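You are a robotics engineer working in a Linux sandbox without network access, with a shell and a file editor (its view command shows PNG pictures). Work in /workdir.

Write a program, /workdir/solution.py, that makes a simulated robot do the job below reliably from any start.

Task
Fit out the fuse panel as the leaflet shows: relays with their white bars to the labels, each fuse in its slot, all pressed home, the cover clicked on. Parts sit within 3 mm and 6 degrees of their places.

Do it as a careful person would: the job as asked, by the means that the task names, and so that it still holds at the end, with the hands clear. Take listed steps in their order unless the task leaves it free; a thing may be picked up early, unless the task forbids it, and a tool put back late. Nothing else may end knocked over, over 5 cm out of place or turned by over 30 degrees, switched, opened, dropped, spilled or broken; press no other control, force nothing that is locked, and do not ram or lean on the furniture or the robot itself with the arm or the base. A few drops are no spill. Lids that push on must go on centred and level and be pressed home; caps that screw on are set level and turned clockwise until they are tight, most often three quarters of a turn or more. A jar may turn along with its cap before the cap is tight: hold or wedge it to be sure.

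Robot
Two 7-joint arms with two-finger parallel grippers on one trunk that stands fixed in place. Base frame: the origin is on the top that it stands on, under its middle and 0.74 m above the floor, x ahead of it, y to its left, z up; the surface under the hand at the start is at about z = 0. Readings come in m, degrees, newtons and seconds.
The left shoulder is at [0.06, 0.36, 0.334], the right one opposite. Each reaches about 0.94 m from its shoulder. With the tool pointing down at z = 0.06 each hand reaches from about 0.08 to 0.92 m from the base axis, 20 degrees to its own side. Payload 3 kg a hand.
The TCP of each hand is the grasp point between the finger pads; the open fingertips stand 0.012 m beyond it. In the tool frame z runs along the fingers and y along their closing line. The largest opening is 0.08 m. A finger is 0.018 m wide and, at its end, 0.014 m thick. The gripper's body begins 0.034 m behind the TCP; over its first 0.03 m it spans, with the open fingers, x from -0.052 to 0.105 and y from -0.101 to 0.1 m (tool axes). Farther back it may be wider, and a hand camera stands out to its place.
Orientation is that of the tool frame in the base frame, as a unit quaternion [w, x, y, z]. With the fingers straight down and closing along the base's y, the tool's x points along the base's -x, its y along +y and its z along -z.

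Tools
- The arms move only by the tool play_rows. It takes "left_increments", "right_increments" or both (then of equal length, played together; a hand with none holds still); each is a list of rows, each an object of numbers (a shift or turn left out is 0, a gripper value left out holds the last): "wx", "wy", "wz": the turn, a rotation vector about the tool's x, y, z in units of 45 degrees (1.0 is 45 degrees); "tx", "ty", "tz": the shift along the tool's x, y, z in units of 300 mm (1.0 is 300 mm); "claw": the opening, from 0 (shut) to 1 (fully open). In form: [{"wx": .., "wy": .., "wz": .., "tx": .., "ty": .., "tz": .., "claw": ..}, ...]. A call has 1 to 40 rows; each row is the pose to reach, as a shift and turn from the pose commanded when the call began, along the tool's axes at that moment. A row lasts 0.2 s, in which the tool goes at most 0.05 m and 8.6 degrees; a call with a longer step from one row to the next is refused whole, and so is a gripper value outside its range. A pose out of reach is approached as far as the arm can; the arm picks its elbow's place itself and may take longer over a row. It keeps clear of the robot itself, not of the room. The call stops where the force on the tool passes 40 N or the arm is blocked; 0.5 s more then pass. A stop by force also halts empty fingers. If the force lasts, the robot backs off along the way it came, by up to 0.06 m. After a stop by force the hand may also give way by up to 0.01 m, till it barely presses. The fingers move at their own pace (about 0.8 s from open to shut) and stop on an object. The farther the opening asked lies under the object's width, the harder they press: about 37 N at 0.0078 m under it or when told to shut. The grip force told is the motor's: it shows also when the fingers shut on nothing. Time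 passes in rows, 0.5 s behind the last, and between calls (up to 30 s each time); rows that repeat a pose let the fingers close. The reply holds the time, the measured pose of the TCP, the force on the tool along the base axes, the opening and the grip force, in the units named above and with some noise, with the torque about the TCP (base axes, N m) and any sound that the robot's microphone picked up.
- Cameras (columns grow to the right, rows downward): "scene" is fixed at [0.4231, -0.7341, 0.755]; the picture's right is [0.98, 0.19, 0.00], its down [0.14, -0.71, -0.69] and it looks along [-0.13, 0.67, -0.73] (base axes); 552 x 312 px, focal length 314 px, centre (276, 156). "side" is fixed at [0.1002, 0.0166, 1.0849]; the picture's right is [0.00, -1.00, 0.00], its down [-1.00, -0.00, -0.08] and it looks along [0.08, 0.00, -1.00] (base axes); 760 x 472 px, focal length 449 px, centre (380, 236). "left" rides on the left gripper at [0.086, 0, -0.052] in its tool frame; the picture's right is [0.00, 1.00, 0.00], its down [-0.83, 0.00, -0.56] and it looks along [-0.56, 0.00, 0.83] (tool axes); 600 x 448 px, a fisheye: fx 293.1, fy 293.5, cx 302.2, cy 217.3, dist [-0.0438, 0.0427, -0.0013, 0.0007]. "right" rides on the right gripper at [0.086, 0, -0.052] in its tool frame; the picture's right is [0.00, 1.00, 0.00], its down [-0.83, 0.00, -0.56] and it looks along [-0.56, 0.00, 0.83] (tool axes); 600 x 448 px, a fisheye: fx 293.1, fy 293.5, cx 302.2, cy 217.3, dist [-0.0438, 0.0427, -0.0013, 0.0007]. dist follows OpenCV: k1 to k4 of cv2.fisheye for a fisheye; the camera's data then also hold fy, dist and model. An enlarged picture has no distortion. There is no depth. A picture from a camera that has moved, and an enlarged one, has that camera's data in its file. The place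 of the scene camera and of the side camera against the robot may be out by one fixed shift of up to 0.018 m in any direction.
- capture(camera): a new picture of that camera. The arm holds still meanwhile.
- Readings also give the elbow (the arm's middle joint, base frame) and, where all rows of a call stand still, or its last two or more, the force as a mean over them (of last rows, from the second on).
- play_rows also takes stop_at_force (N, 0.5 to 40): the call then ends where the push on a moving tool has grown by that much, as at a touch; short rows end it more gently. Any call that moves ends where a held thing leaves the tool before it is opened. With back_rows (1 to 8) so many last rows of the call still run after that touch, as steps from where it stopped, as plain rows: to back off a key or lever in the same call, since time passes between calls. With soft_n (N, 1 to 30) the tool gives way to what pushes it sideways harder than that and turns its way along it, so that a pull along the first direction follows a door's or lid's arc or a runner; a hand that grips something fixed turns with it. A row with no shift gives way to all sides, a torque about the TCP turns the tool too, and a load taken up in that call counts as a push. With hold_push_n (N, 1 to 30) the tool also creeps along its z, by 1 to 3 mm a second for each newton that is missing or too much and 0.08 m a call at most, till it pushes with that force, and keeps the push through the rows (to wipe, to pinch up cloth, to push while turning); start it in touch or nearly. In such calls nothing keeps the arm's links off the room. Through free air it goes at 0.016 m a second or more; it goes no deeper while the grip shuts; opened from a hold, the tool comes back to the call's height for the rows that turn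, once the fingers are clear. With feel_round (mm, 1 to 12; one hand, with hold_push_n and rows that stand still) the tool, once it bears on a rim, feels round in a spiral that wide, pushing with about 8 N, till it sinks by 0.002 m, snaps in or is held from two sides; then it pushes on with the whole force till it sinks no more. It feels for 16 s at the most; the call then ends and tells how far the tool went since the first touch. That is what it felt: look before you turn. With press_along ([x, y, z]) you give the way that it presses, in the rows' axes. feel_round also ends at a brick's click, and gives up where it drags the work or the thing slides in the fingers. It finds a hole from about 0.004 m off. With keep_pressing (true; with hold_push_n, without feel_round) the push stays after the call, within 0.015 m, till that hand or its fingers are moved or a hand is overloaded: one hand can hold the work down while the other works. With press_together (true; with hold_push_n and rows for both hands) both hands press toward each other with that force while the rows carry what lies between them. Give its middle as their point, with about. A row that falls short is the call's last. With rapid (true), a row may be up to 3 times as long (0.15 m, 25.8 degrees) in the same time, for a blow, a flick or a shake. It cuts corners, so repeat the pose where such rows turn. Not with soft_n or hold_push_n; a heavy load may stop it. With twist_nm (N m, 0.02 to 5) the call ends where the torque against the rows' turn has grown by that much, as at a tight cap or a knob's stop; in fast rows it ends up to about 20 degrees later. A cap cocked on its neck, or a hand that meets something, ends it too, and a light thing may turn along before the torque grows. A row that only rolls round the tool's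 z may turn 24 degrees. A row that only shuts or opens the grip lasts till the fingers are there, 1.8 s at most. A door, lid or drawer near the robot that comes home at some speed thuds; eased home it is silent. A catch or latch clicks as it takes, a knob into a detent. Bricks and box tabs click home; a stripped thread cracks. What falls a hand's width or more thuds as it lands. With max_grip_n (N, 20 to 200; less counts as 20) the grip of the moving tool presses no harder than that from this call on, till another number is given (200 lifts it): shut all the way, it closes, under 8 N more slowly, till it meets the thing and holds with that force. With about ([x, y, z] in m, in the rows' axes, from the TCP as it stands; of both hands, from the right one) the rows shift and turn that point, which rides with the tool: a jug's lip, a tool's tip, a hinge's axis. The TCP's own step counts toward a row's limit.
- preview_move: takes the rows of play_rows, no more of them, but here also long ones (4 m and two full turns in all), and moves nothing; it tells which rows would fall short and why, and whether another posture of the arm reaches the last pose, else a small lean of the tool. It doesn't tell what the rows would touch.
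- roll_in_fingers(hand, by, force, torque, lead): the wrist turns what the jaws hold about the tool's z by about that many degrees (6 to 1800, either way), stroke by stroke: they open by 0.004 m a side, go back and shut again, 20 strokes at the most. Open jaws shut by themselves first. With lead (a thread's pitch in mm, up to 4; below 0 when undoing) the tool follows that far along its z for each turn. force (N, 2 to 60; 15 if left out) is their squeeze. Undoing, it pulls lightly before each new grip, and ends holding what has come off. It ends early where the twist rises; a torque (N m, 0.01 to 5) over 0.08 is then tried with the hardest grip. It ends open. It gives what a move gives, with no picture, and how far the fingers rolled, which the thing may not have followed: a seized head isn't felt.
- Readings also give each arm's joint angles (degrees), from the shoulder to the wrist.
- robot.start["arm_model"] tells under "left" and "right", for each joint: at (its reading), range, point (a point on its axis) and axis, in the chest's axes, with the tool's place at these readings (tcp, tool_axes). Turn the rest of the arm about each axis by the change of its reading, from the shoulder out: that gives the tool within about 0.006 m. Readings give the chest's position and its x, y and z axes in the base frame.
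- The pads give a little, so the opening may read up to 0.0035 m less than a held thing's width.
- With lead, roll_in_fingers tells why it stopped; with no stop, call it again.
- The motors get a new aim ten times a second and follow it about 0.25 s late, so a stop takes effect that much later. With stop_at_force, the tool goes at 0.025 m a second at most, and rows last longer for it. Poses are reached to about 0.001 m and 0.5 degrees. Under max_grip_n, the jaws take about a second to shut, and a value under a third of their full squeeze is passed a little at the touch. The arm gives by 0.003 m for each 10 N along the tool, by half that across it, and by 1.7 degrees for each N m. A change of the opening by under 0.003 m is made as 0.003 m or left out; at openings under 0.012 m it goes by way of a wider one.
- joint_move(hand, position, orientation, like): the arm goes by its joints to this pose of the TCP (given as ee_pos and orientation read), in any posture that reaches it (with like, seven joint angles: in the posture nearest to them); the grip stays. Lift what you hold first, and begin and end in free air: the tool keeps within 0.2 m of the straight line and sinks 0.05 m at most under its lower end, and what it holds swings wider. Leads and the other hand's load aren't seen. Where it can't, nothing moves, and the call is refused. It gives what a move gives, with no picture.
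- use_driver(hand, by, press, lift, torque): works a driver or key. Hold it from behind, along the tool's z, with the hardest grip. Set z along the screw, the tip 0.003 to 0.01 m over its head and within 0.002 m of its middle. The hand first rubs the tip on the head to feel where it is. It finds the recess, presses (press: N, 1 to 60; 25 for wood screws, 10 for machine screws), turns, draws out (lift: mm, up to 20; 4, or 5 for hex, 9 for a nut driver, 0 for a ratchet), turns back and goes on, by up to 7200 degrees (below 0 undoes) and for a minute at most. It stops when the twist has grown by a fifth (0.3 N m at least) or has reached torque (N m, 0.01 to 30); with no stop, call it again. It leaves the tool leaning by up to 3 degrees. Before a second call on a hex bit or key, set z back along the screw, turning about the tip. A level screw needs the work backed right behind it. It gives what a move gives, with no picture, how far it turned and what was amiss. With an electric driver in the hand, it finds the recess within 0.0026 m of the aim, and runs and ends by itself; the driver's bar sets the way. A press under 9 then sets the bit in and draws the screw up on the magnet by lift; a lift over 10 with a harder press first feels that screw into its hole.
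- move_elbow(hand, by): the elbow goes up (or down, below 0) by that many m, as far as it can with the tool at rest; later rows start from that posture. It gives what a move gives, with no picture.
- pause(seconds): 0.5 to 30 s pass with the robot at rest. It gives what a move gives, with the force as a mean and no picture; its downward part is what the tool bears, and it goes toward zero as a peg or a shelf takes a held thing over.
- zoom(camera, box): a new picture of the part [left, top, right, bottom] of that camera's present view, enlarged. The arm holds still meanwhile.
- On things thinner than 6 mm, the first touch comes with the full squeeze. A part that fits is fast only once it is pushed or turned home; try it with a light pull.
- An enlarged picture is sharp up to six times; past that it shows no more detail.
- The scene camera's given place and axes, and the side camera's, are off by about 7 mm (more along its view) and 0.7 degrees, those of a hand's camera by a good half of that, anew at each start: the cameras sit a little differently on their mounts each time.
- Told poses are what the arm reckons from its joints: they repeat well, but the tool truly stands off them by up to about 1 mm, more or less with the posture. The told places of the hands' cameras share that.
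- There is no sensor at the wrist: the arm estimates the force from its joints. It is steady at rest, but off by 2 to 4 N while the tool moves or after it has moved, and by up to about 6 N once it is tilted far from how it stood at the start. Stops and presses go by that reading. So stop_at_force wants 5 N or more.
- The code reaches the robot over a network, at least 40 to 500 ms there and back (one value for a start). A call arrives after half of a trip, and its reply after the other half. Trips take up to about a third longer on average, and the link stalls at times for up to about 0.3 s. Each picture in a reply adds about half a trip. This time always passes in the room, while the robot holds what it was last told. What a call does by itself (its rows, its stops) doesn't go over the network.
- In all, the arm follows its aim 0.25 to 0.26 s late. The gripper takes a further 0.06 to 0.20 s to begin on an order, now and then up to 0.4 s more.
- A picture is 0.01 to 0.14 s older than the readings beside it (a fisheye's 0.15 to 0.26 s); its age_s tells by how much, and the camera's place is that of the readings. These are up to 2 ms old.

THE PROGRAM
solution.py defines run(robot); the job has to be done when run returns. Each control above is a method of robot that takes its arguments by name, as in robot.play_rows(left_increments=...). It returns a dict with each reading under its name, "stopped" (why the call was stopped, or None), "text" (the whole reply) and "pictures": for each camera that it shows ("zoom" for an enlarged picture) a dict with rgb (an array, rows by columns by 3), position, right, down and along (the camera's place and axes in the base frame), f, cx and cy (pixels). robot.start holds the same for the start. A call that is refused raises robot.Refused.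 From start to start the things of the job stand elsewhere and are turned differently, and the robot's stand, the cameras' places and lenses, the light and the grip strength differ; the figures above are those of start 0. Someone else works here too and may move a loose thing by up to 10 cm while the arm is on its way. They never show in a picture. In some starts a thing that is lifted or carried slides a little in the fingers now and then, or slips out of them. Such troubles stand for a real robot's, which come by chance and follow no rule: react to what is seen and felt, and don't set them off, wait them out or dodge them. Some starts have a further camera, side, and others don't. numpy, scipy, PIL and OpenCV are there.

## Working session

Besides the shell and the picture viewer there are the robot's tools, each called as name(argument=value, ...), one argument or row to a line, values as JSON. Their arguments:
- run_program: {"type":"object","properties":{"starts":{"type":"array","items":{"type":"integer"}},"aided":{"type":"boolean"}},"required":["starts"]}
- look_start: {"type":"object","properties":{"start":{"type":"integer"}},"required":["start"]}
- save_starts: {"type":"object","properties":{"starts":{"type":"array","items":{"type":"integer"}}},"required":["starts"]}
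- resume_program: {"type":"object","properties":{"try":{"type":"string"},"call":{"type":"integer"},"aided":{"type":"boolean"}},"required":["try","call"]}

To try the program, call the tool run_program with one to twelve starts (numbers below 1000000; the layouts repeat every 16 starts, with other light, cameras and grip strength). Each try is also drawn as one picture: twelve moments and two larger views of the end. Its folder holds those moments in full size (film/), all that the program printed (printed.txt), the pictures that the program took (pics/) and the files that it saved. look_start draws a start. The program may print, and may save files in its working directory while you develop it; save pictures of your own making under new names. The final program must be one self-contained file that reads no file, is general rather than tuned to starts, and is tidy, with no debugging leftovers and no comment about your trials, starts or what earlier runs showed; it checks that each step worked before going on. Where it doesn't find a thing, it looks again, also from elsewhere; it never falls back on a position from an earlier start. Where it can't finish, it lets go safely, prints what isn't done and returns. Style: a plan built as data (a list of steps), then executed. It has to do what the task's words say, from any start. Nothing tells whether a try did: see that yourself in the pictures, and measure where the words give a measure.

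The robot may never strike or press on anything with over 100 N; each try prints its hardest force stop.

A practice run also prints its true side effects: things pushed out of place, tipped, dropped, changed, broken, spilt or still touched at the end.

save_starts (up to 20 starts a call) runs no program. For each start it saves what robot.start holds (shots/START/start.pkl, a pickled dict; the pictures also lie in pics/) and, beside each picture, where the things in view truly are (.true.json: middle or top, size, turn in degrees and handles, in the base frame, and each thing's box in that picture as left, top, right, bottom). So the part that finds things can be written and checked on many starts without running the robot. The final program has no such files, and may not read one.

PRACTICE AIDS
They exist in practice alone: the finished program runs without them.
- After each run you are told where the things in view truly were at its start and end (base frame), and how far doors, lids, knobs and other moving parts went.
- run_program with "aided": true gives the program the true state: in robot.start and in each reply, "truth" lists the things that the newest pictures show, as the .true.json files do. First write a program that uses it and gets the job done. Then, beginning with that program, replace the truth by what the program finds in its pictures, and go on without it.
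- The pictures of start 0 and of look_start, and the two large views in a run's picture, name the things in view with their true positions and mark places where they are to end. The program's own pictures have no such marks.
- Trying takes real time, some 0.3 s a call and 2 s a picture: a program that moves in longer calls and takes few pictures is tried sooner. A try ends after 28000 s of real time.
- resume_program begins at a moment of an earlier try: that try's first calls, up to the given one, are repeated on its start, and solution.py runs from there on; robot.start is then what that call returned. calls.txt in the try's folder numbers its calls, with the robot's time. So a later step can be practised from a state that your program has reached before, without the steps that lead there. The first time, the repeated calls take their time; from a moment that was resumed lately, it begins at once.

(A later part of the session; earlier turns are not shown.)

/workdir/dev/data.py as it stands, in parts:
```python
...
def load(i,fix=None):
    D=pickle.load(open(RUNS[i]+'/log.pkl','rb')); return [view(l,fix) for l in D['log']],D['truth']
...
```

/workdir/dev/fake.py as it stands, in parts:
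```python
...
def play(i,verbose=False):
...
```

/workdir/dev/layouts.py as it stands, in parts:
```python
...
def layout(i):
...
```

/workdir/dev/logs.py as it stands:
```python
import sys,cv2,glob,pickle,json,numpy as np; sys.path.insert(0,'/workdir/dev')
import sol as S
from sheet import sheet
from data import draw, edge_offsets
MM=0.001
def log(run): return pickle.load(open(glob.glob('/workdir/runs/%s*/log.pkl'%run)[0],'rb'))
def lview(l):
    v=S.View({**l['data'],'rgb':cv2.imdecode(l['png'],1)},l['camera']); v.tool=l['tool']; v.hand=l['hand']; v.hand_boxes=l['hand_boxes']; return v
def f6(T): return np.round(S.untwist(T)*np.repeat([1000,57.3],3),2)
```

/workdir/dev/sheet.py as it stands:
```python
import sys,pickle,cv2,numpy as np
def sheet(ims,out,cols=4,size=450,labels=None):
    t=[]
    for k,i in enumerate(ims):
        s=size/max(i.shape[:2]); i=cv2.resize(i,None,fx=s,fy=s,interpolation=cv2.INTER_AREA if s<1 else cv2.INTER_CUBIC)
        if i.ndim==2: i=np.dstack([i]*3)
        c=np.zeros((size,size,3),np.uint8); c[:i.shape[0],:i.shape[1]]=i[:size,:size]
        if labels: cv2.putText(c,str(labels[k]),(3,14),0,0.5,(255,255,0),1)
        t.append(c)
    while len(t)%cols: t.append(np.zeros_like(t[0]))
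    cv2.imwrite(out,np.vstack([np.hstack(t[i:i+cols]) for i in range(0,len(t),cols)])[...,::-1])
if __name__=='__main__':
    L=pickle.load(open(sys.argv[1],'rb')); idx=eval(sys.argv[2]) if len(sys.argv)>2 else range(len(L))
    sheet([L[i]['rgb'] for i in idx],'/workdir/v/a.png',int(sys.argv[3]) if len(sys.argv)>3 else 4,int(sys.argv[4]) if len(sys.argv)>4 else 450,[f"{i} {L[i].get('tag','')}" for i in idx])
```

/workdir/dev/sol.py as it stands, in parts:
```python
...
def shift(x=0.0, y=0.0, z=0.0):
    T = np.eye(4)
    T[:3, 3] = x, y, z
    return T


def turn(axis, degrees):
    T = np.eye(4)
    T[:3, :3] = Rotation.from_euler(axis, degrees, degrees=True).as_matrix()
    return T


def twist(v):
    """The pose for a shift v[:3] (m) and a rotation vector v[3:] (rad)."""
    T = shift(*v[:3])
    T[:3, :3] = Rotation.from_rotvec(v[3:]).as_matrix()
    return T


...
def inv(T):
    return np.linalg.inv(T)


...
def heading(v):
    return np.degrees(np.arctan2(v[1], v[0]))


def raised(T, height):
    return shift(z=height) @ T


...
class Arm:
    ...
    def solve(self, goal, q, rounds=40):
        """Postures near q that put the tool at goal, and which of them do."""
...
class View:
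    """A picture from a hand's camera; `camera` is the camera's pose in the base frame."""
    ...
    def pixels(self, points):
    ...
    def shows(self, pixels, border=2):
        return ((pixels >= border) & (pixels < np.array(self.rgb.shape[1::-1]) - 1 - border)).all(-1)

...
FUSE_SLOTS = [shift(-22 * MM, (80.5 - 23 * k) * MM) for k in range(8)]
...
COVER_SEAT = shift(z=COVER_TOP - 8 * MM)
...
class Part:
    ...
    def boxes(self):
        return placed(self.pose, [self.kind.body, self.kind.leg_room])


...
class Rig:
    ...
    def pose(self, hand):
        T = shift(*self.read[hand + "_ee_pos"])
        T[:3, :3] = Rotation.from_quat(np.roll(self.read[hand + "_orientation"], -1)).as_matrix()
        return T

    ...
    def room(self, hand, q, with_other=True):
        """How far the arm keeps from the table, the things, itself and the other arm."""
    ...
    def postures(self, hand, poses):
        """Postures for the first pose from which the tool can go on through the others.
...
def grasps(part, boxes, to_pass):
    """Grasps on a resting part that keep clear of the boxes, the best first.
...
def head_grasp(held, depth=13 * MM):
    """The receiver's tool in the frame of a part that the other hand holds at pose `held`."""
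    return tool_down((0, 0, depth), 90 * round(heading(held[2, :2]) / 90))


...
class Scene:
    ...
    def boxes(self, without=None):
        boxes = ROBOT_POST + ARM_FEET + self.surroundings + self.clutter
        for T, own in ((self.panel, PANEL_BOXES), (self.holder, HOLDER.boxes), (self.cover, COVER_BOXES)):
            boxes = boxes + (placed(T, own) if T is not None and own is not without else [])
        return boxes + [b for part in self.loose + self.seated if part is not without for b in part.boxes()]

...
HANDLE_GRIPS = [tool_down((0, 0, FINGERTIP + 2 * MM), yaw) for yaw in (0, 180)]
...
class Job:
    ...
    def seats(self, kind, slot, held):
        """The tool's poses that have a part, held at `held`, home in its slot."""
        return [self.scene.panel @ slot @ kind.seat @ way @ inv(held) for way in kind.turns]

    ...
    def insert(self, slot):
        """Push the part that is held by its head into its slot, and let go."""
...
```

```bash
        if self.hold is not None and self.hold.part is not None:
            self.troubles_with_hold += 1
            if self.troubles_with_hold > 1:
                self.lay_down()

    def clear_hands(self):
        for hand in HANDS:
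            self.rig.park(hand)

    def give_up(self):
        if self.hold is not None and self.hold.part is not None:
            self.lay_down()
        self.clear_hands()


Step = namedtuple("Step", "name action arguments")
PLAN = ([Step("draw the hands back", Job.draw_back, ()),
         Step("find the large things", Job.survey, ()),
         Step("find the parts", Job.find_all_parts, ()),
         Step("clear the panel's edge", Job.clear_the_panels_edge, ())]
        + [Step(f"fit the {colour} {kind.name}", Job.fit, (kind, colour, slot)) for kind, colour, slot in FITTINGS]
        + [Step("put the cover on", Job.close, ()),
           Step("clear the hands", Job.clear_hands, ())])
ATTEMPTS = 6


def attempt(name, action, *arguments):
    """Run an action; tells whether it worked."""
    try:
        action(*arguments)
    except Trouble as trouble:
        DEBUG("trouble", None, f"{name}: {trouble}")
        print(f"{name}: {trouble}")
        return False
    return True


def run(robot):
    job = Job(robot)
    for k, step in enumerate(PLAN):
        DEBUG("step", None, step.name, job)
        for _ in range(ATTEMPTS):
            if attempt(step.name, step.action, job, *step.arguments):
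                break
            attempt("recover", job.recover)
        else:
            attempt("let go", job.give_up)
            print("Not done:", "; ".join(left.name for left in PLAN[k:]))
            return
    print("The panel is fitted out and closed.")
E
sed -i 's/        self.setbacks = Counter()/        self.setbacks, self.home = Counter(), False/' src/35_things.py
cat > dev/fake.py <<'E'
"""Kinematic stand-in: runs the job's planning on a layout's true poses."""
import sys,pickle,time; sys.path.insert(0,'/workdir/dev')
import numpy as np, sol as S
from world import world
from layouts import layout
from scipy.spatial.transform import Rotation
MM=0.001
class Refused(Exception): pass
class Fake:
    Refused=Refused
    def __init__(s,i):
        s.start=pickle.load(open(f'/workdir/shots/{i}/start.pkl','rb')); chest=np.array(s.start['chest position'])
        s.arm={h:S.Arm(s.start['arm_model'][h],chest) for h in S.HANDS}
        s.q={h:np.radians(s.start[h+'_joint angles']) for h in S.HANDS}; s.open={h:0.08 for h in S.HANDS}
        s.T={h:s.arm[h].chain(s.q[h][None])[2][0] for h in S.HANDS}; s.n=0; s.nj=0; s.short=0
    def reply(s,text=''):
        r={'stopped':None,'text':text}; s.n+=1
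        for h in S.HANDS:
            r[h+'_ee_pos']=s.T[h][:3,3].tolist(); r[h+'_orientation']=np.roll(Rotation.from_matrix(s.T[h][:3,:3]).as_quat(),1).tolist()
            r[h+'_joint angles']=np.degrees(s.q[h]).tolist(); r[h+'_opening']=s.open[h]; r[h+'_ft_force']=[0,0,0]
        return r
    def joint_move(s,hand,position,orientation,like):
        T=S.shift(*position); T[:3,:3]=Rotation.from_quat(np.roll(orientation,-1)).as_matrix(); s.T[hand]=T; s.q[hand]=np.radians(like); s.nj+=1; return s.reply()
    def play_rows(s,**k):
        for h in S.HANDS:
            rows=k.get(h+'_increments')
            if not rows: continue
            T0=s.T[h]; prev=np.zeros(6)
            for j,r in enumerate(rows):
                v=np.array([r[a] for a in('tx','ty','tz','wx','wy','wz')])*([0.3]*3+[np.pi/4]*3)
                assert S.norm(v[:3]-prev[:3])<0.05 and S.norm(v[3:]-prev[3:])<np.radians(8.6); prev=v
                if j%4==0 or j==len(rows)-1: q,ok=s.arm[h].solve(T0@S.twist(v),s.q[h][None]); s.q[h]=q[0]
            if not ok[0]: s.short+=1; print('   SHORT',h)
            s.T[h]=T0@S.twist(v)
            if 'claw' in r: s.open[h]=r['claw']*0.08 or s.width()
        return s.reply('snap')
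def play(i,verbose=False):
    parts,fixed,full,P,H=world(i); L=layout(i); R=Fake(i); out=[]; J=[None]
    def DEBUG(tag,view,info,thing=None,*a):
        if tag=='step': J[0]=thing
        if tag in('restage','direct'): out.append(f"{'R' if tag=='restage' else ''}{info[0][4:7]}{info[0].split()[2][0]}{info[1][0].upper()}{info[2]:.1f}")
        if tag=='trouble':
            out.append('!!'+info); pickle.dump((R.q,R.T),open(f'/tmp/fake{i}.pkl','wb'))
            if verbose: raise SystemExit
    S.DEBUG=DEBUG
    R.width=lambda: 0.0283 if len(J[0].scene.seated)<len(parts) else 0.0155
    def survey(self):
        sc=self.scene; sc.panel=P; sc.holder=H; c=L['cover']; sc.cover=S.shift(*c['centre'][:2],0.043)@S.turn('z',c['yaw'])
        n=len(S.PANEL_BOXES)+len(S.HOLDER.boxes)+2; sc.surroundings=fixed[n:n+2]; sc.loose=parts
        for kind,colour in sc.missing(): sc.loose.append(S.Part(kind,kind.resting(H[:3,3]+[0.15,0.16,0],0,kind.rests[0]),colour))
        for h in S.HANDS: self.rig.park(h)
    S.PLAN[1]=S.PLAN[1]._replace(action=survey)
    S.Rig.look=lambda *a:None
    S.Scene.look_again=lambda *a:True
    S.Scene.part_in_hand=lambda s,h,k,held:held
    S.Scene.part_on_offer=lambda s,h,k,pose:(pose,np.eye(4))
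    S.Scene.slot_seen=lambda s,h,slot,c:s.panel@slot
    S.Scene.height_in_slot=lambda *a:0
    S.Scene.cover_seen=lambda s,h,T,r:T
    S.Scene.cover_over_panel=lambda s,h,held:(held,s.panel)
    if not hasattr(S.Job,'_let'):
        S.Job._let=S.Job.let_go
        def let(self): self.scene.last=self.rig.pose(self.hold.hand)@self.hold.pose; S.Job._let(self)
        S.Job.let_go=let
    def identify(s,view,place,kinds,reach):
        T=s.last; k=kinds[0]; return S.Part(k,k.resting(T[:3,3],S.HOLDER_TOP,S.turn('z',S.heading(T[:3,2])-90)@k.rests[0]),None)
    S.Scene.identify=identify
    t0=time.time(); S.print=lambda *a:None
    try: S.run(R)
    except SystemExit: pass
    print(i,' '.join(out),'| calls',R.n,'jm',R.nj,'short',R.short,'%.0fs'%(time.time()-t0),flush=True)
    return J[0]
if __name__=='__main__':
    for i in eval(sys.argv[1]): play(i)
E
python3 dev/build.py && export OMP_NUM_THREADS=1 OPENBLAS_NUM_THREADS=1 && (timeout 560 python3 dev/fake.py "[3,0,1,2,4,6,7,8]" > /tmp/f1.txt 2>&1 & timeout 560 python3 dev/fake.py "[5,9,10,11,12,13,14,15]" > /tmp/f2.txt 2>&1; wait); cat /tmp/f1.txt /tmp/f2.txt
```

```text
3 grerR0.5 grerR0.6 brorR0.5 blufR0.4 grefR0.6 yelfR0.3 !!fit the yellow fuse: the yellow fuse sat badly in the right hand yelfR0.3 !!fit the yellow fuse: the yellow fuse sat badly in the right hand yelfR0.3 !!fit the yellow fuse: the yellow fuse sat badly in the right hand yelfR0.3 !!fit the yellow fuse: the yellow fuse sat badly in the right hand yelfR0.3 !!fit the yellow fuse: the yellow fuse sat badly in the right hand yelfR0.3 !!fit the yellow fuse: the yellow fuse sat badly in the right hand | calls 233 jm 69 short 0 9s
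0 grerL0.6 grerR0.9 brorR0.4 blufL0.2 grefL0.6 yelfL0.3 !!fit the yellow fuse: the yellow fuse sat badly in the left hand yelfL0.4 !!fit the yellow fuse: the yellow fuse sat badly in the left hand yelfL0.2 !!fit the yellow fuse: the yellow fuse sat badly in the left hand yelfL0.2 !!fit the yellow fuse: the yellow fuse sat badly in the left hand yelfL0.2 !!fit the yellow fuse: the yellow fuse sat badly in the left hand yelfL0.2 !!fit the yellow fuse: the yellow fuse sat badly in the left hand | calls 224 jm 60 short 0 6s
1 RblufL1.0 grerR0.5 RgrerR2.2 grerR0.4 RbrorL1.5 brorR0.5 blufR0.4 grefL0.3 RyelfR1.8 yelfR0.5 !!fit the yellow fuse: the yellow fuse sat badly in the right hand yelfR0.3 !!fit the yellow fuse: the yellow fuse sat badly in the right hand yelfR0.3 !!fit the yellow fuse: the yellow fuse sat badly in the right hand yelfR0.3 !!fit the yellow fuse: the yellow fuse sat badly in the right hand yelfR0.3 !!fit the yellow fuse: the yellow fuse sat badly in the right hand yelfR0.3 !!fit the yellow fuse: the yellow fuse sat badly in the right hand | calls 284 jm 84 short 0 14s
2 RorafL2.9 grerR0.4 RgrerL0.4 grerR0.7 brorL0.7 blufR0.6 grefL0.8 RyelfL1.2 yelfL0.7 !!fit the yellow fuse: the yellow fuse sat badly in the left hand yelfL0.4 !!fit the yellow fuse: the yellow fuse sat badly in the left hand yelfL0.4 !!fit the yellow fuse: the yellow fuse sat badly in the left hand yelfL0.4 !!fit the yellow fuse: the yellow fuse sat badly in the left hand yelfL0.4 !!fit the yellow fuse: the yellow fuse sat badly in the left hand yelfL0.4 !!fit the yellow fuse: the yellow fuse sat badly in the left hand | calls 265 jm 74 short 0 13s
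4 grerR0.4 RgrerL0.9 grerR0.5 brorR0.2 blufR0.3 grefL0.5 yelfL1.0 !!fit the yellow fuse: the yellow fuse sat badly in the left hand yelfL0.2 !!fit the yellow fuse: the yellow fuse sat badly in the left hand yelfL0.2 !!fit the yellow fuse: the yellow fuse sat badly in the left hand yelfL0.2 !!fit the yellow fuse: the yellow fuse sat badly in the left hand yelfL0.2 !!fit the yellow fuse: the yellow fuse sat badly in the left hand yelfL0.2 !!fit the yellow fuse: the yellow fuse sat badly in the left hand | calls 237 jm 64 short 0 10s
6 grerR0.4 RgrerR0.7 grerR0.5 RbrorL0.7 brorR0.7 blufR0.4 RgrefR0.7 grefR0.4 yelfR0.7 !!fit the yellow fuse: the yellow fuse sat badly in the right hand yelfR0.3 !!fit the yellow fuse: the yellow fuse sat badly in the right hand yelfR0.3 !!fit the yellow fuse: the yellow fuse sat badly in the right hand yelfR0.3 !!fit the yellow fuse: the yellow fuse sat badly in the right hand yelfR0.3 !!fit the yellow fuse: the yellow fuse sat badly in the right hand yelfR0.3 !!fit the yellow fuse: the yellow fuse sat badly in the right hand | calls 275 jm 84 short 0 11s
7 RgrerR0.7 grerR0.4 RgrerL0.6 grerR0.5 RbrorR0.8 brorR0.4 RblufR0.2 blufR0.5 grefL0.7 yelfR0.6 !!fit the yellow fuse: the yellow fuse sat badly in the right hand yelfR0.4 !!fit the yellow fuse: the yellow fuse sat badly in the right hand yelfR0.4 !!fit the yellow fuse: the yellow fuse sat badly in the right hand yelfR0.4 !!fit the yellow fuse: the yellow fuse sat badly in the right hand yelfR0.4 !!fit the yellow fuse: the yellow fuse sat badly in the right hand yelfR0.4 !!fit the yellow fuse: the yellow fuse sat badly in the right hand | calls 282 jm 82 short 0 11s
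   SHORT left
   SHORT left
   SHORT left
   SHORT left
   SHORT left
   SHORT left
   SHORT left
   SHORT left
   SHORT left
   SHORT left
   SHORT left
   SHORT left
   SHORT left
   SHORT left
8 RgrefR2.0 grerR0.6 grerR1.0 brorR0.6 blufL0.6 grefL0.7 RyelfL0.7 yelfL0.7 !!fit the yellow fuse: the yellow fuse sat badly in the left hand yelfL0.5 !!fit the yellow fuse: the yellow fuse sat badly in the left hand yelfL0.5 !!fit the yellow fuse: the yellow fuse sat badly in the left hand yelfL0.5 !!fit the yellow fuse: the yellow fuse sat badly in the left hand yelfL0.5 !!fit the yellow fuse: the yellow fuse sat badly in the left hand yelfL0.5 !!fit the yellow fuse: the yellow fuse sat badly in the left hand | calls 249 jm 67 short 14 12s
5 grerL0.7 RgrerL0.6 grerR0.5 brorR1.1 RblufL0.8 blufL0.5 grefL0.4 yelfL0.4 !!fit the yellow fuse: the yellow fuse sat badly in the left hand yelfL0.2 !!fit the yellow fuse: the yellow fuse sat badly in the left hand yelfL0.2 !!fit the yellow fuse: the yellow fuse sat badly in the left hand yelfL0.2 !!fit the yellow fuse: the yellow fuse sat badly in the left hand yelfL0.2 !!fit the yellow fuse: the yellow fuse sat badly in the left hand yelfL0.2 !!fit the yellow fuse: the yellow fuse sat badly in the left hand | calls 249 jm 67 short 0 15s
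9 grerR0.5 RgrerL0.6 grerR0.5 brorR0.3 blufR0.4 RgrefR0.7 grefR0.6 yelfR0.5 !!fit the yellow fuse: the yellow fuse sat badly in the right hand yelfR0.2 !!fit the yellow fuse: the yellow fuse sat badly in the right hand yelfR0.2 !!fit the yellow fuse: the yellow fuse sat badly in the right hand yelfR0.2 !!fit the yellow fuse: the yellow fuse sat badly in the right hand yelfR0.2 !!fit the yellow fuse: the yellow fuse sat badly in the right hand yelfR0.2 !!fit the yellow fuse: the yellow fuse sat badly in the right hand | calls 265 jm 83 short 0 14s
   SHORT right
   SHORT right
   SHORT right
   SHORT right
   SHORT right
   SHORT right
   SHORT right
10 grerR1.2 RgrerL2.5 grerR0.5 RbrorL0.7 brorR0.6 blufR0.9 grefR0.8 yelfR0.2 !!fit the yellow fuse: the yellow fuse sat badly in the right hand yelfR0.3 !!fit the yellow fuse: the yellow fuse sat badly in the right hand yelfR0.3 !!fit the yellow fuse: the yellow fuse sat badly in the right hand yelfR0.3 !!fit the yellow fuse: the yellow fuse sat badly in the right hand yelfR0.3 !!fit the yellow fuse: the yellow fuse sat badly in the right hand yelfR0.3 !!fit the yellow fuse: the yellow fuse sat badly in the right hand | calls 275 jm 93 short 7 11s
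11 RblufL1.1 grerR0.5 grerR0.5 brorR0.8 blufR0.4 grefR0.9 yelfR0.3 !!fit the yellow fuse: the yellow fuse sat badly in the right hand yelfR0.3 !!fit the yellow fuse: the yellow fuse sat badly in the right hand yelfR0.3 !!fit the yellow fuse: the yellow fuse sat badly in the right hand yelfR0.3 !!fit the yellow fuse: the yellow fuse sat badly in the right hand yelfR0.3 !!fit the yellow fuse: the yellow fuse sat badly in the right hand yelfR0.3 !!fit the yellow fuse: the yellow fuse sat badly in the right hand | calls 246 jm 73 short 0 10s
12 RgrefL2.8 !!clear the panel's edge: the yellow fuse can't be taken !!clear the panel's edge: the yellow fuse can't be taken !!clear the panel's edge: the yellow fuse can't be taken !!clear the panel's edge: the yellow fuse can't be taken !!clear the panel's edge: the yellow fuse can't be taken !!clear the panel's edge: the yellow fuse can't be taken | calls 22 jm 9 short 0 9s
13 RgrerL0.7 grerR0.5 RgrerL0.6 grerR0.4 brorR0.6 blufR0.3 grefL1.6 RyelfR1.0 yelfR0.5 !!fit the yellow fuse: the yellow fuse sat badly in the right hand yelfR0.3 !!fit the yellow fuse: the yellow fuse sat badly in the right hand yelfR0.3 !!fit the yellow fuse: the yellow fuse sat badly in the right hand yelfR0.3 !!fit the yellow fuse: the yellow fuse sat badly in the right hand yelfR0.3 !!fit the yellow fuse: the yellow fuse sat badly in the right hand yelfR0.3 !!fit the yellow fuse: the yellow fuse sat badly in the right hand | calls 274 jm 83 short 0 12s
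14 RgrefL1.1 RgrerR0.9 grerR0.4 RgrerL0.7 grerR0.4 brorR0.4 RblufL0.5 blufL0.3 grefL0.3 yelfL0.6 !!fit the yellow fuse: the yellow fuse sat badly in the left hand yelfL0.3 !!fit the yellow fuse: the yellow fuse sat badly in the left hand yelfL0.3 !!fit the yellow fuse: the yellow fuse sat badly in the left hand yelfL0.3 !!fit the yellow fuse: the yellow fuse sat badly in the left hand yelfL0.3 !!fit the yellow fuse: the yellow fuse sat badly in the left hand yelfL0.3 !!fit the yellow fuse: the yellow fuse sat badly in the left hand | calls 271 jm 71 short 0 13s
   SHORT right
   SHORT right
15 RredfR2.0 RgrefR2.5 grerR0.4 grerR0.5 RbrorL0.6 brorR0.6 RblufL0.4 blufR0.4 grefR0.6 RyelfR0.7 yelfR0.4 !!fit the yellow fuse: the yellow fuse sat badly in the right hand yelfR0.2 !!fit the yellow fuse: the yellow fuse sat badly in the right hand yelfR0.2 !!fit the yellow fuse: the yellow fuse sat badly in the right hand yelfR0.2 !!fit the yellow fuse: the yellow fuse sat badly in the right hand yelfR0.2 !!fit the yellow fuse: the yellow fuse sat badly in the right hand yelfR0.2 !!fit the yellow fuse: the yellow fuse sat badly in the right hand | calls 300 jm 91 short 2 17s
```

```bash
cd /workdir && sed -i 's/<len(parts) else 0.0155/<11 else 0.0155/' dev/fake.py && python3 - <<'E'
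s=open('/workdir/dev/fake.py').read()
s=s.replace("print('   SHORT',h)","s.out.append('SHORT:%s:%s:%s'%(h,'>'.join(f.name for f in traceback.extract_stack()[-6:-4]),np.degrees(s.q[h]).round().astype(int).tolist()))").replace("import sys,pickle,time;","import sys,pickle,time,traceback;").replace("out=[]; J=[None]","out=R.out=[]; J=[None]")
s=s.replace("if j%4==0 or j==len(rows)-1: q,ok=s.arm[h].solve(T0@S.twist(v),s.q[h][None]); s.q[h]=q[0]","if j%4==0 or j==len(rows)-1: q,ok=s.arm[h].solve(T0@S.twist(v),s.q[h][None],80); s.q[h]=q[0]")
open('/workdir/dev/fake.py','w').write(s)
E
export OMP_NUM_THREADS=1 OPENBLAS_NUM_THREADS=1 && (timeout 560 python3 dev/fake.py "[3,0,1,2,4,6,7,8]" > /tmp/f1.txt 2>&1 & timeout 560 python3 dev/fake.py "[5,9,10,11,12,13,14,15]" > /tmp/f2.txt 2>&1; wait); cat /tmp/f1.txt /tmp/f2.txt | cut -c1-900; python3 -c "
import pickle;s=pickle.load(open('/workdir/shots/0/start.pkl','rb'));print(s['arm_model']['left']['range'],s['arm_model']['right']['range'])"
```

```text
3 grerR0.5 grerR0.6 brorR0.5 blufR0.4 grefR0.6 yelfR0.3 redfR0.4 orafR0.4 yelfR0.4 blufR0.8 RgrefL0.2 grefR0.8 !!put the cover on: no way for the left arm !!put the cover on: no way for the left arm !!put the cover on: no way for the left arm !!put the cover on: no way for the left arm !!put the cover on: no way for the left arm !!put the cover on: no way for the left arm | calls 339 jm 106 short 0 12s
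0 grerL0.6 grerR0.9 brorR0.4 blufL0.2 grefL0.6 yelfL0.3 RredfR0.5 redfR0.7 orafR0.3 RyelfL0.5 yelfR0.5 blufR0.8 grefR0.4 | calls 362 jm 106 short 0 9s
1 RblufL1.0 grerR0.5 RgrerR2.2 grerR0.4 RbrorL1.5 brorR0.5 blufR0.4 grefL0.3 RyelfR1.8 yelfR0.5 redfL0.4 RorafR1.1 orafR0.5 RyelfR0.3 yelfR0.6 blufR0.4 grefR0.5 | calls 411 jm 119 short 0 19s
2 RorafL2.9 grerR0.4 RgrerL0.4 grerR0.7 brorL0.7 blufR0.6 grefL0.8 RyelfL1.2 yelfL0.7 redfL0.6 orafR0.6 RyelfR0.2 yelfR0.6 blufR0.2 RgrefL0.2 grefR0.5 | calls 396 jm 113 short 0 15s
4 grerR0.4 RgrerL0.9 grerR0.5 brorR0.2 blufR0.3 grefL0.5 yelfL1.0 RredfL0.8 redfL0.6 orafR0.6 yelfR2.0 blufR0.5 RgrefR0.8 grefR0.5 | calls 369 jm 104 short 0 14s
6 grerR0.4 RgrerR0.7 grerR0.5 RbrorL0.7 brorR0.7 blufR0.4 RgrefR0.7 grefR0.4 yelfR0.7 RredfR0.3 redfR0.6 orafR0.5 RyelfL0.6 yelfR0.8 RblufL1.0 blufR0.9 RgrefL1.2 grefR0.7 !!put the cover on: no way for the left arm !!put the cover on: no way for the left arm !!put the cover on: no way for the left arm !!put the cover on: no way for the left arm !!put the cover on: no way for the left arm !!put the cover on: no way for the left arm | calls 422 jm 135 short 0 16s
7 RgrerR0.7 grerR0.4 RgrerL0.6 grerR0.5 RbrorR0.8 brorR0.4 RblufR0.2 blufR0.5 grefL0.7 yelfR0.6 redfR0.9 orafR0.6 RyelfR0.8 yelfR0.4 RblufL0.9 blufR0.8 RgrefR0.5 grefR0.6 | calls 421 jm 120 short 0 15s
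8 RgrefR2.0 grerR0.6 grerR1.0 brorR0.6 blufL0.6 grefL0.7 SHORT:left:fit>fetch:[-148, 16, 160, 170, -14, 22, 115] RyelfL0.7 SHORT:left:fetch>move_to_holder:[-40, -34, 72, 170, 59, 38, -25] yelfL0.7 RredfR0.7 redfR0.5 RorafR0.6 orafR0.3 RyelfR0.7 yelfR0.5 RblufL1.0 SHORT:left:move_to_holder>pick:[-151, -33, 124, 170, -61, -29, -75] SHORT:left:move_to_holder>pick:[-151, -33, 124, 170, -61, -29, -75] blufL0.4 RgrefL0.7 grefL0.4 | calls 413 jm 112 short 4 18s
5 grerL0.7 RgrerL0.6 grerR0.5 brorR1.1 RblufL0.8 blufL0.5 grefL0.4 yelfL0.4 RredfR1.0 redfR0.5 RorafR0.3 orafR0.6 yelfR0.3 RblufR0.9 blufR0.4 RgrefR0.7 grefR0.4 | calls 405 jm 113 short 0 19s
9 grerR0.5 RgrerL0.6 grerR0.5 brorR0.3 blufR0.4 RgrefR0.7 grefR0.6 yelfR0.5 redfR0.2 RorafR0.5 orafR0.6 yelfR0.6 RblufR0.9 blufR0.4 RgrefL0.7 grefR0.5 | calls 406 jm 123 short 0 19s
10 grerR1.2 SHORT:right:attempt>fit:[-90, 76, 80, 170, -86, 31, -17] RgrerL2.5 grerR0.5 SHORT:right:attempt>fit:[55, -26, -17, 170, 84, 27, -128] RbrorL0.7 brorR0.6 SHORT:right:attempt>fit:[55, -26, -17, 170, 84, 27, -128] blufR1.0 SHORT:right:fetch>pick:[-109, -18, 160, 161, -150, -2, -46] SHORT:right:fetch>pick:[-109, -18, 160, 161, -150, -2, -46] SHORT:right:attempt>fit:[-90, 76, 80, 170, -86, 30, -17] grefR0.8 SHORT:right:attempt>fit:[-90, 76, 80, 170, -86, 30, -17] yelfR0.2 SHORT:right:attempt>fit:[55, -26, -16, 170, 84, 27, -128] RredfR0.2 RredfR0.0 RredfR0.0 RredfR0.0 !!fit the red fuse: no red fuse lies so that it can be passed on RredfR0.0 RredfR0.0 RredfR0.0 RredfR0.0 !!fit the red fuse: no red fuse lies so that it can be passed on RredfR0.0 RredfR0.0 RredfR0.0 RredfR0.0 !!fit the red fuse: no red fuse lies so that it can be passed on RredfR0.0 RredfR0.0 RredfR0.0 RredfR0.0 !!f
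11 RblufL1.1 grerR0.5 grerR0.5 brorR0.8 blufR0.4 grefR0.9 yelfR0.3 redfR0.8 orafR0.3 yelfR0.5 RblufL0.7 blufR1.0 RgrefR0.7 grefR0.7 !!put the cover on: no way for the left arm !!put the cover on: no way for the left arm !!put the cover on: no way for the left arm !!put the cover on: no way for the left arm !!put the cover on: no way for the left arm !!put the cover on: no way for the left arm | calls 360 jm 109 short 0 12s
12 RgrefL2.8 !!clear the panel's edge: the yellow fuse can't be taken !!clear the panel's edge: the yellow fuse can't be taken !!clear the panel's edge: the yellow fuse can't be taken !!clear the panel's edge: the yellow fuse can't be taken !!clear the panel's edge: the yellow fuse can't be taken !!clear the panel's edge: the yellow fuse can't be taken | calls 22 jm 9 short 0 9s
13 RgrerL0.7 grerR0.5 RgrerL0.6 grerR0.4 brorR0.6 blufR0.3 grefL1.6 RyelfR1.0 yelfR0.5 RredfR1.5 redfR0.4 orafR0.2 RyelfL1.6 yelfR0.5 RblufR0.2 blufR0.6 RgrefR1.0 grefR0.5 !!put the cover on: no way for the left arm !!put the cover on: no way for the left arm !!put the cover on: no way for the left arm !!put the cover on: no way for the left arm !!put the cover on: no way for the left arm !!put the cover on: no way for the left arm | calls 412 jm 125 short 0 19s
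14 RgrefL1.1 RgrerR0.9 grerR0.4 RgrerL0.7 grerR0.4 brorR0.4 RblufL0.5 blufL0.3 grefL0.3 yelfL0.6 redfL0.5 RorafL0.1 orafR0.7 yelfR0.6 RblufR0.4 blufR0.3 RgrefL0.1 grefR0.5 | calls 412 jm 111 short 0 16s
15 RredfR2.0 SHORT:right:move_to_holder>pick:[-158, -16, 160, 166, -160, 2, -30] SHORT:right:move_to_holder>pick:[-158, -16, 160, 166, -160, 2, -30] RgrefR2.5 grerR0.4 grerR0.5 RbrorL0.6 brorR0.6 RblufL0.4 blufR0.4 grefR0.6 RyelfR0.7 yelfR0.4 redfR0.2 orafR0.3 RyelfL0.7 yelfR0.6 RblufL0.1 blufR0.4 grefR0.7 !!put the cover on: no way for the left arm !!put the cover on: no way for the left arm !!put the cover on: no way for the left arm !!put the cover on: no way for the left arm !!put the cover on: no way for the left arm !!put the cover on: no way for the left arm | calls 411 jm 124 short 2 23s
[[-164.0, 164.0], [-99.0, 99.0], [-164.0, 164.0], [6.0, 174.0], [-164.0, 164.0], [-33.0, 179.0], [-209.0, 119.0]] [[-164.0, 164.0], [-99.0, 99.0], [-164.0, 164.0], [6.0, 174.0], [-164.0, 164.0], [-33.0, 179.0], [-209.0, 119.0]]
```

```bash
cd /workdir && export OMP_NUM_THREADS=1 && cat > /tmp/d1.py <<'E'
import sys; sys.path.insert(0,'/workdir/dev')
from fake import *
def why(rig,h,poses):
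    o=rig.postures(h,poses)
    if not o:
        n=[int(rig.arm[h].solve(p,rig.arm[h].seeds)[1].sum()) for p in poses]; return f'none {n}'
    q=o[0][1]; return f'{o[0][0]:.2f} room {rig.room(h,q[:1],False)[0]:.3f} {np.degrees(q[0]).round().astype(int).tolist()}'
J=play(3,True); sc=J.scene; rig=J.rig; print(sc.panel[:3,3],sc.cover[:3,3])
for h in S.HANDS:
    for g in S.HANDLE_GRIPS: print(h,'pick',why(rig,h,[S.raised(sc.cover@g,0.095),sc.cover@g]))
    for yaw in(90,-90):
        t=sc.panel@S.COVER_SEAT@S.turn('z',yaw)@S.HANDLE_GRIPS[0]; print(h,'seat',why(rig,h,[S.raised(t,0.075),t]))
J=play(10,True); sc=J.scene; rig=J.rig; print(sc.panel[:3,3],sc.holder[:3,3])
p=[p for p in sc.loose if p.colour=='red'][0]; g=S.grasps(p,sc.boxes(p),True)[0]; print(p.pose[:3,3],g.cost)
held=S.inv(S.head_grasp(S.inv(g.tool)@p.pose))
for h in S.HANDS:
    print(h,'pick',why(rig,h,[S.raised(g.tool,0.095),g.tool]))
    for t in J.seats(S.FUSE,S.FUSE_SLOTS[3],held): print(h,'seat',why(rig,h,[S.raised(t,0.075),t]))
J=play(12,True); sc=J.scene; rig=J.rig; print(sc.panel[:3,3],sc.holder[:3,3])
for p in [p for p in sc.loose if p.colour=='yellow']:
    G=S.grasps(p,sc.boxes(p),False); print(p.pose[:3,3],S.heading(p.pose[:3,2]),len(G),[round(g.cost,2) for g in G[:5]])
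    for g in G[:2]:
        for h in S.HANDS: print(h,why(rig,h,[S.raised(g.tool,0.095),g.tool]))
E
python3 /tmp/d1.py | cut -c1-250
```

```text
3 grerR0.5 grerR0.6 brorR0.5 blufR0.4 grefR0.6 yelfR0.3 redfR0.4 orafR0.4 yelfR0.4 blufR0.8 RgrefL0.2 grefR0.8 !!put the cover on: no way for the left arm | calls 336 jm 103 short 0 11s
[ 0.31  -0.27   0.033] [ 0.35  -0.561  0.043]
left pick none [0, 0]
left pick none [0, 0]
left seat 0.39 room 0.062 [96, 39, -33, 96, 25, 53, -36]
left seat 0.08 room 0.074 [35, 42, 40, 95, -32, 55, -183]
right pick 0.30 room 0.077 [-82, -19, 54, 163, 30, 32, 6]
right pick 0.21 room 0.077 [-19, -13, -18, 165, -9, 28, -147]
right seat none [0, 21]
right seat none [0, 9]
10 grerR1.2 SHORT:right:attempt>fit:[-90, 76, 80, 170, -86, 31, -17] RgrerL2.5 grerR0.5 SHORT:right:attempt>fit:[55, -26, -17, 170, 84, 27, -128] RbrorL0.7 brorR0.6 SHORT:right:attempt>fit:[55, -26, -17, 170, 84, 27, -128] blufR1.0 SHORT:right:fetch>
[ 0.26  -0.27   0.033] [ 0.285 -0.02   0.018]
[ 0.297  -0.02    0.0225] 0.02695178799710497
left pick 0.24 room 0.082 [-19, 28, 73, 143, -47, 38, -178]
left seat 0.24 room 0.003 [44, 36, 33, 105, -26, 47, 0]
left seat 0.23 room 0.003 [36, 40, 42, 104, -34, 49, -175]
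right pick 0.00 room 0.082 [52, 0, 2, 155, 0, 24, -36]
right seat 0.98 room 0.003 [-71, 17, 113, 163, 146, -28, -16]
right seat 0.96 room 0.003 [130, 17, -113, 163, -145, -28, 74]
12 RgrefL2.8 !!clear the panel's edge: the yellow fuse can't be taken | calls 20 jm 7 short 0 3s
[ 0.31  -0.37   0.033] [ 0.335 -0.12   0.018]
[0.4452925  0.02226169 0.0045    ] 137.8455266258736 1177 [np.float64(0.55), np.float64(0.55), np.float64(0.68), np.float64(0.68), np.float64(0.73)]
left 0.43 room 0.078 [-24, 39, 63, 130, -53, 44, -55]
right 0.26 room 0.075 [-15, 39, 58, 125, -50, 44, -151]
left 0.13 room 0.078 [-87, -27, 131, 132, 37, 35, 64]
right 0.19 room 0.075 [44, 20, 0, 129, 0, 31, -4]
[ 0.17750376 -0.40081977  0.0045    ] 149.94550184154244 22 [np.float64(2.5), np.float64(2.79), np.float64(2.85), np.float64(3.02), np.float64(3.1)]
left none [51, 0]
right none [30, 24]
left none [51, 0]
right none [33, 24]
```

```bash
cd /workdir && python3 - <<'E'
import sys; sys.path.insert(0,'dev')
from logs import *
from layouts import layout
print([ (i,np.round(layout(i)['panel'],3).tolist(),np.round(layout(i)['cover']['centre'][:2],2).tolist()) for i in range(16)])
ims=[]
for i in range(16):
    s=pickle.load(open(f'shots/{i}/start.pkl','rb')); d=s['pictures']['scene']
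    T=S.shift(*d['position']); T[:3,:3]=np.array([d['right'],d['down'],d['along']]).T
    v=S.View(d,T); side=-1 if d['position'][1]>0 else 1
    c=np.array([0.06,0.36*side,0.17]); p=v.pixels(c)
    if not v.shows(p[None],30)[0]: continue
    up=4; im=cv2.resize(d['rgb'],None,fx=up,fy=up,interpolation=cv2.INTER_CUBIC)
    for z,r in ((0.0,0.072),(0.06,0.065),(0.14,0.056),(0.22,0.056)):
        a=np.linspace(0,6.28,40); q=(v.pixels(np.c_[0.06+r*np.cos(a),0.36*side+r*np.sin(a),np.full(40,z)])+.5)*up
        for x in q: cv2.circle(im,tuple(int(u) for u in x),1,(255,0,0),-1)
    x,y=(p*up).astype(int); ims.append(im[max(0,y-250):y+250,max(0,x-250):x+250])
sheet(ims[:6],'v/a.png',3,500)
E
```

```text
[(0, [0.31, -0.069], [0.29, -0.35]), (1, [0.31, -0.069], [0.24, -0.32]), (2, [0.31, -0.169], [0.3, -0.56]), (3, [0.31, -0.269], [0.35, -0.56]), (4, [0.31, -0.169], [0.35, -0.53]), (5, [0.31, -0.119], [0.28, -0.36]), (6, [0.31, -0.269], [0.39, -0.58]), (7, [0.31, -0.169], [0.31, -0.49]), (8, [0.31, 0.031], [0.18, -0.18]), (9, [0.31, -0.169], [0.33, -0.44]), (10, [0.26, -0.269], [0.2, -0.6]), (11, [0.31, -0.269], [0.35, -0.49]), (12, [0.31, -0.369], [0.14, -0.56]), (13, [0.31, -0.169], [0.31, -0.45]), (14, [0.31, -0.169], [0.4, -0.48]), (15, [0.31, -0.169], [0.22, -0.53])]
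```

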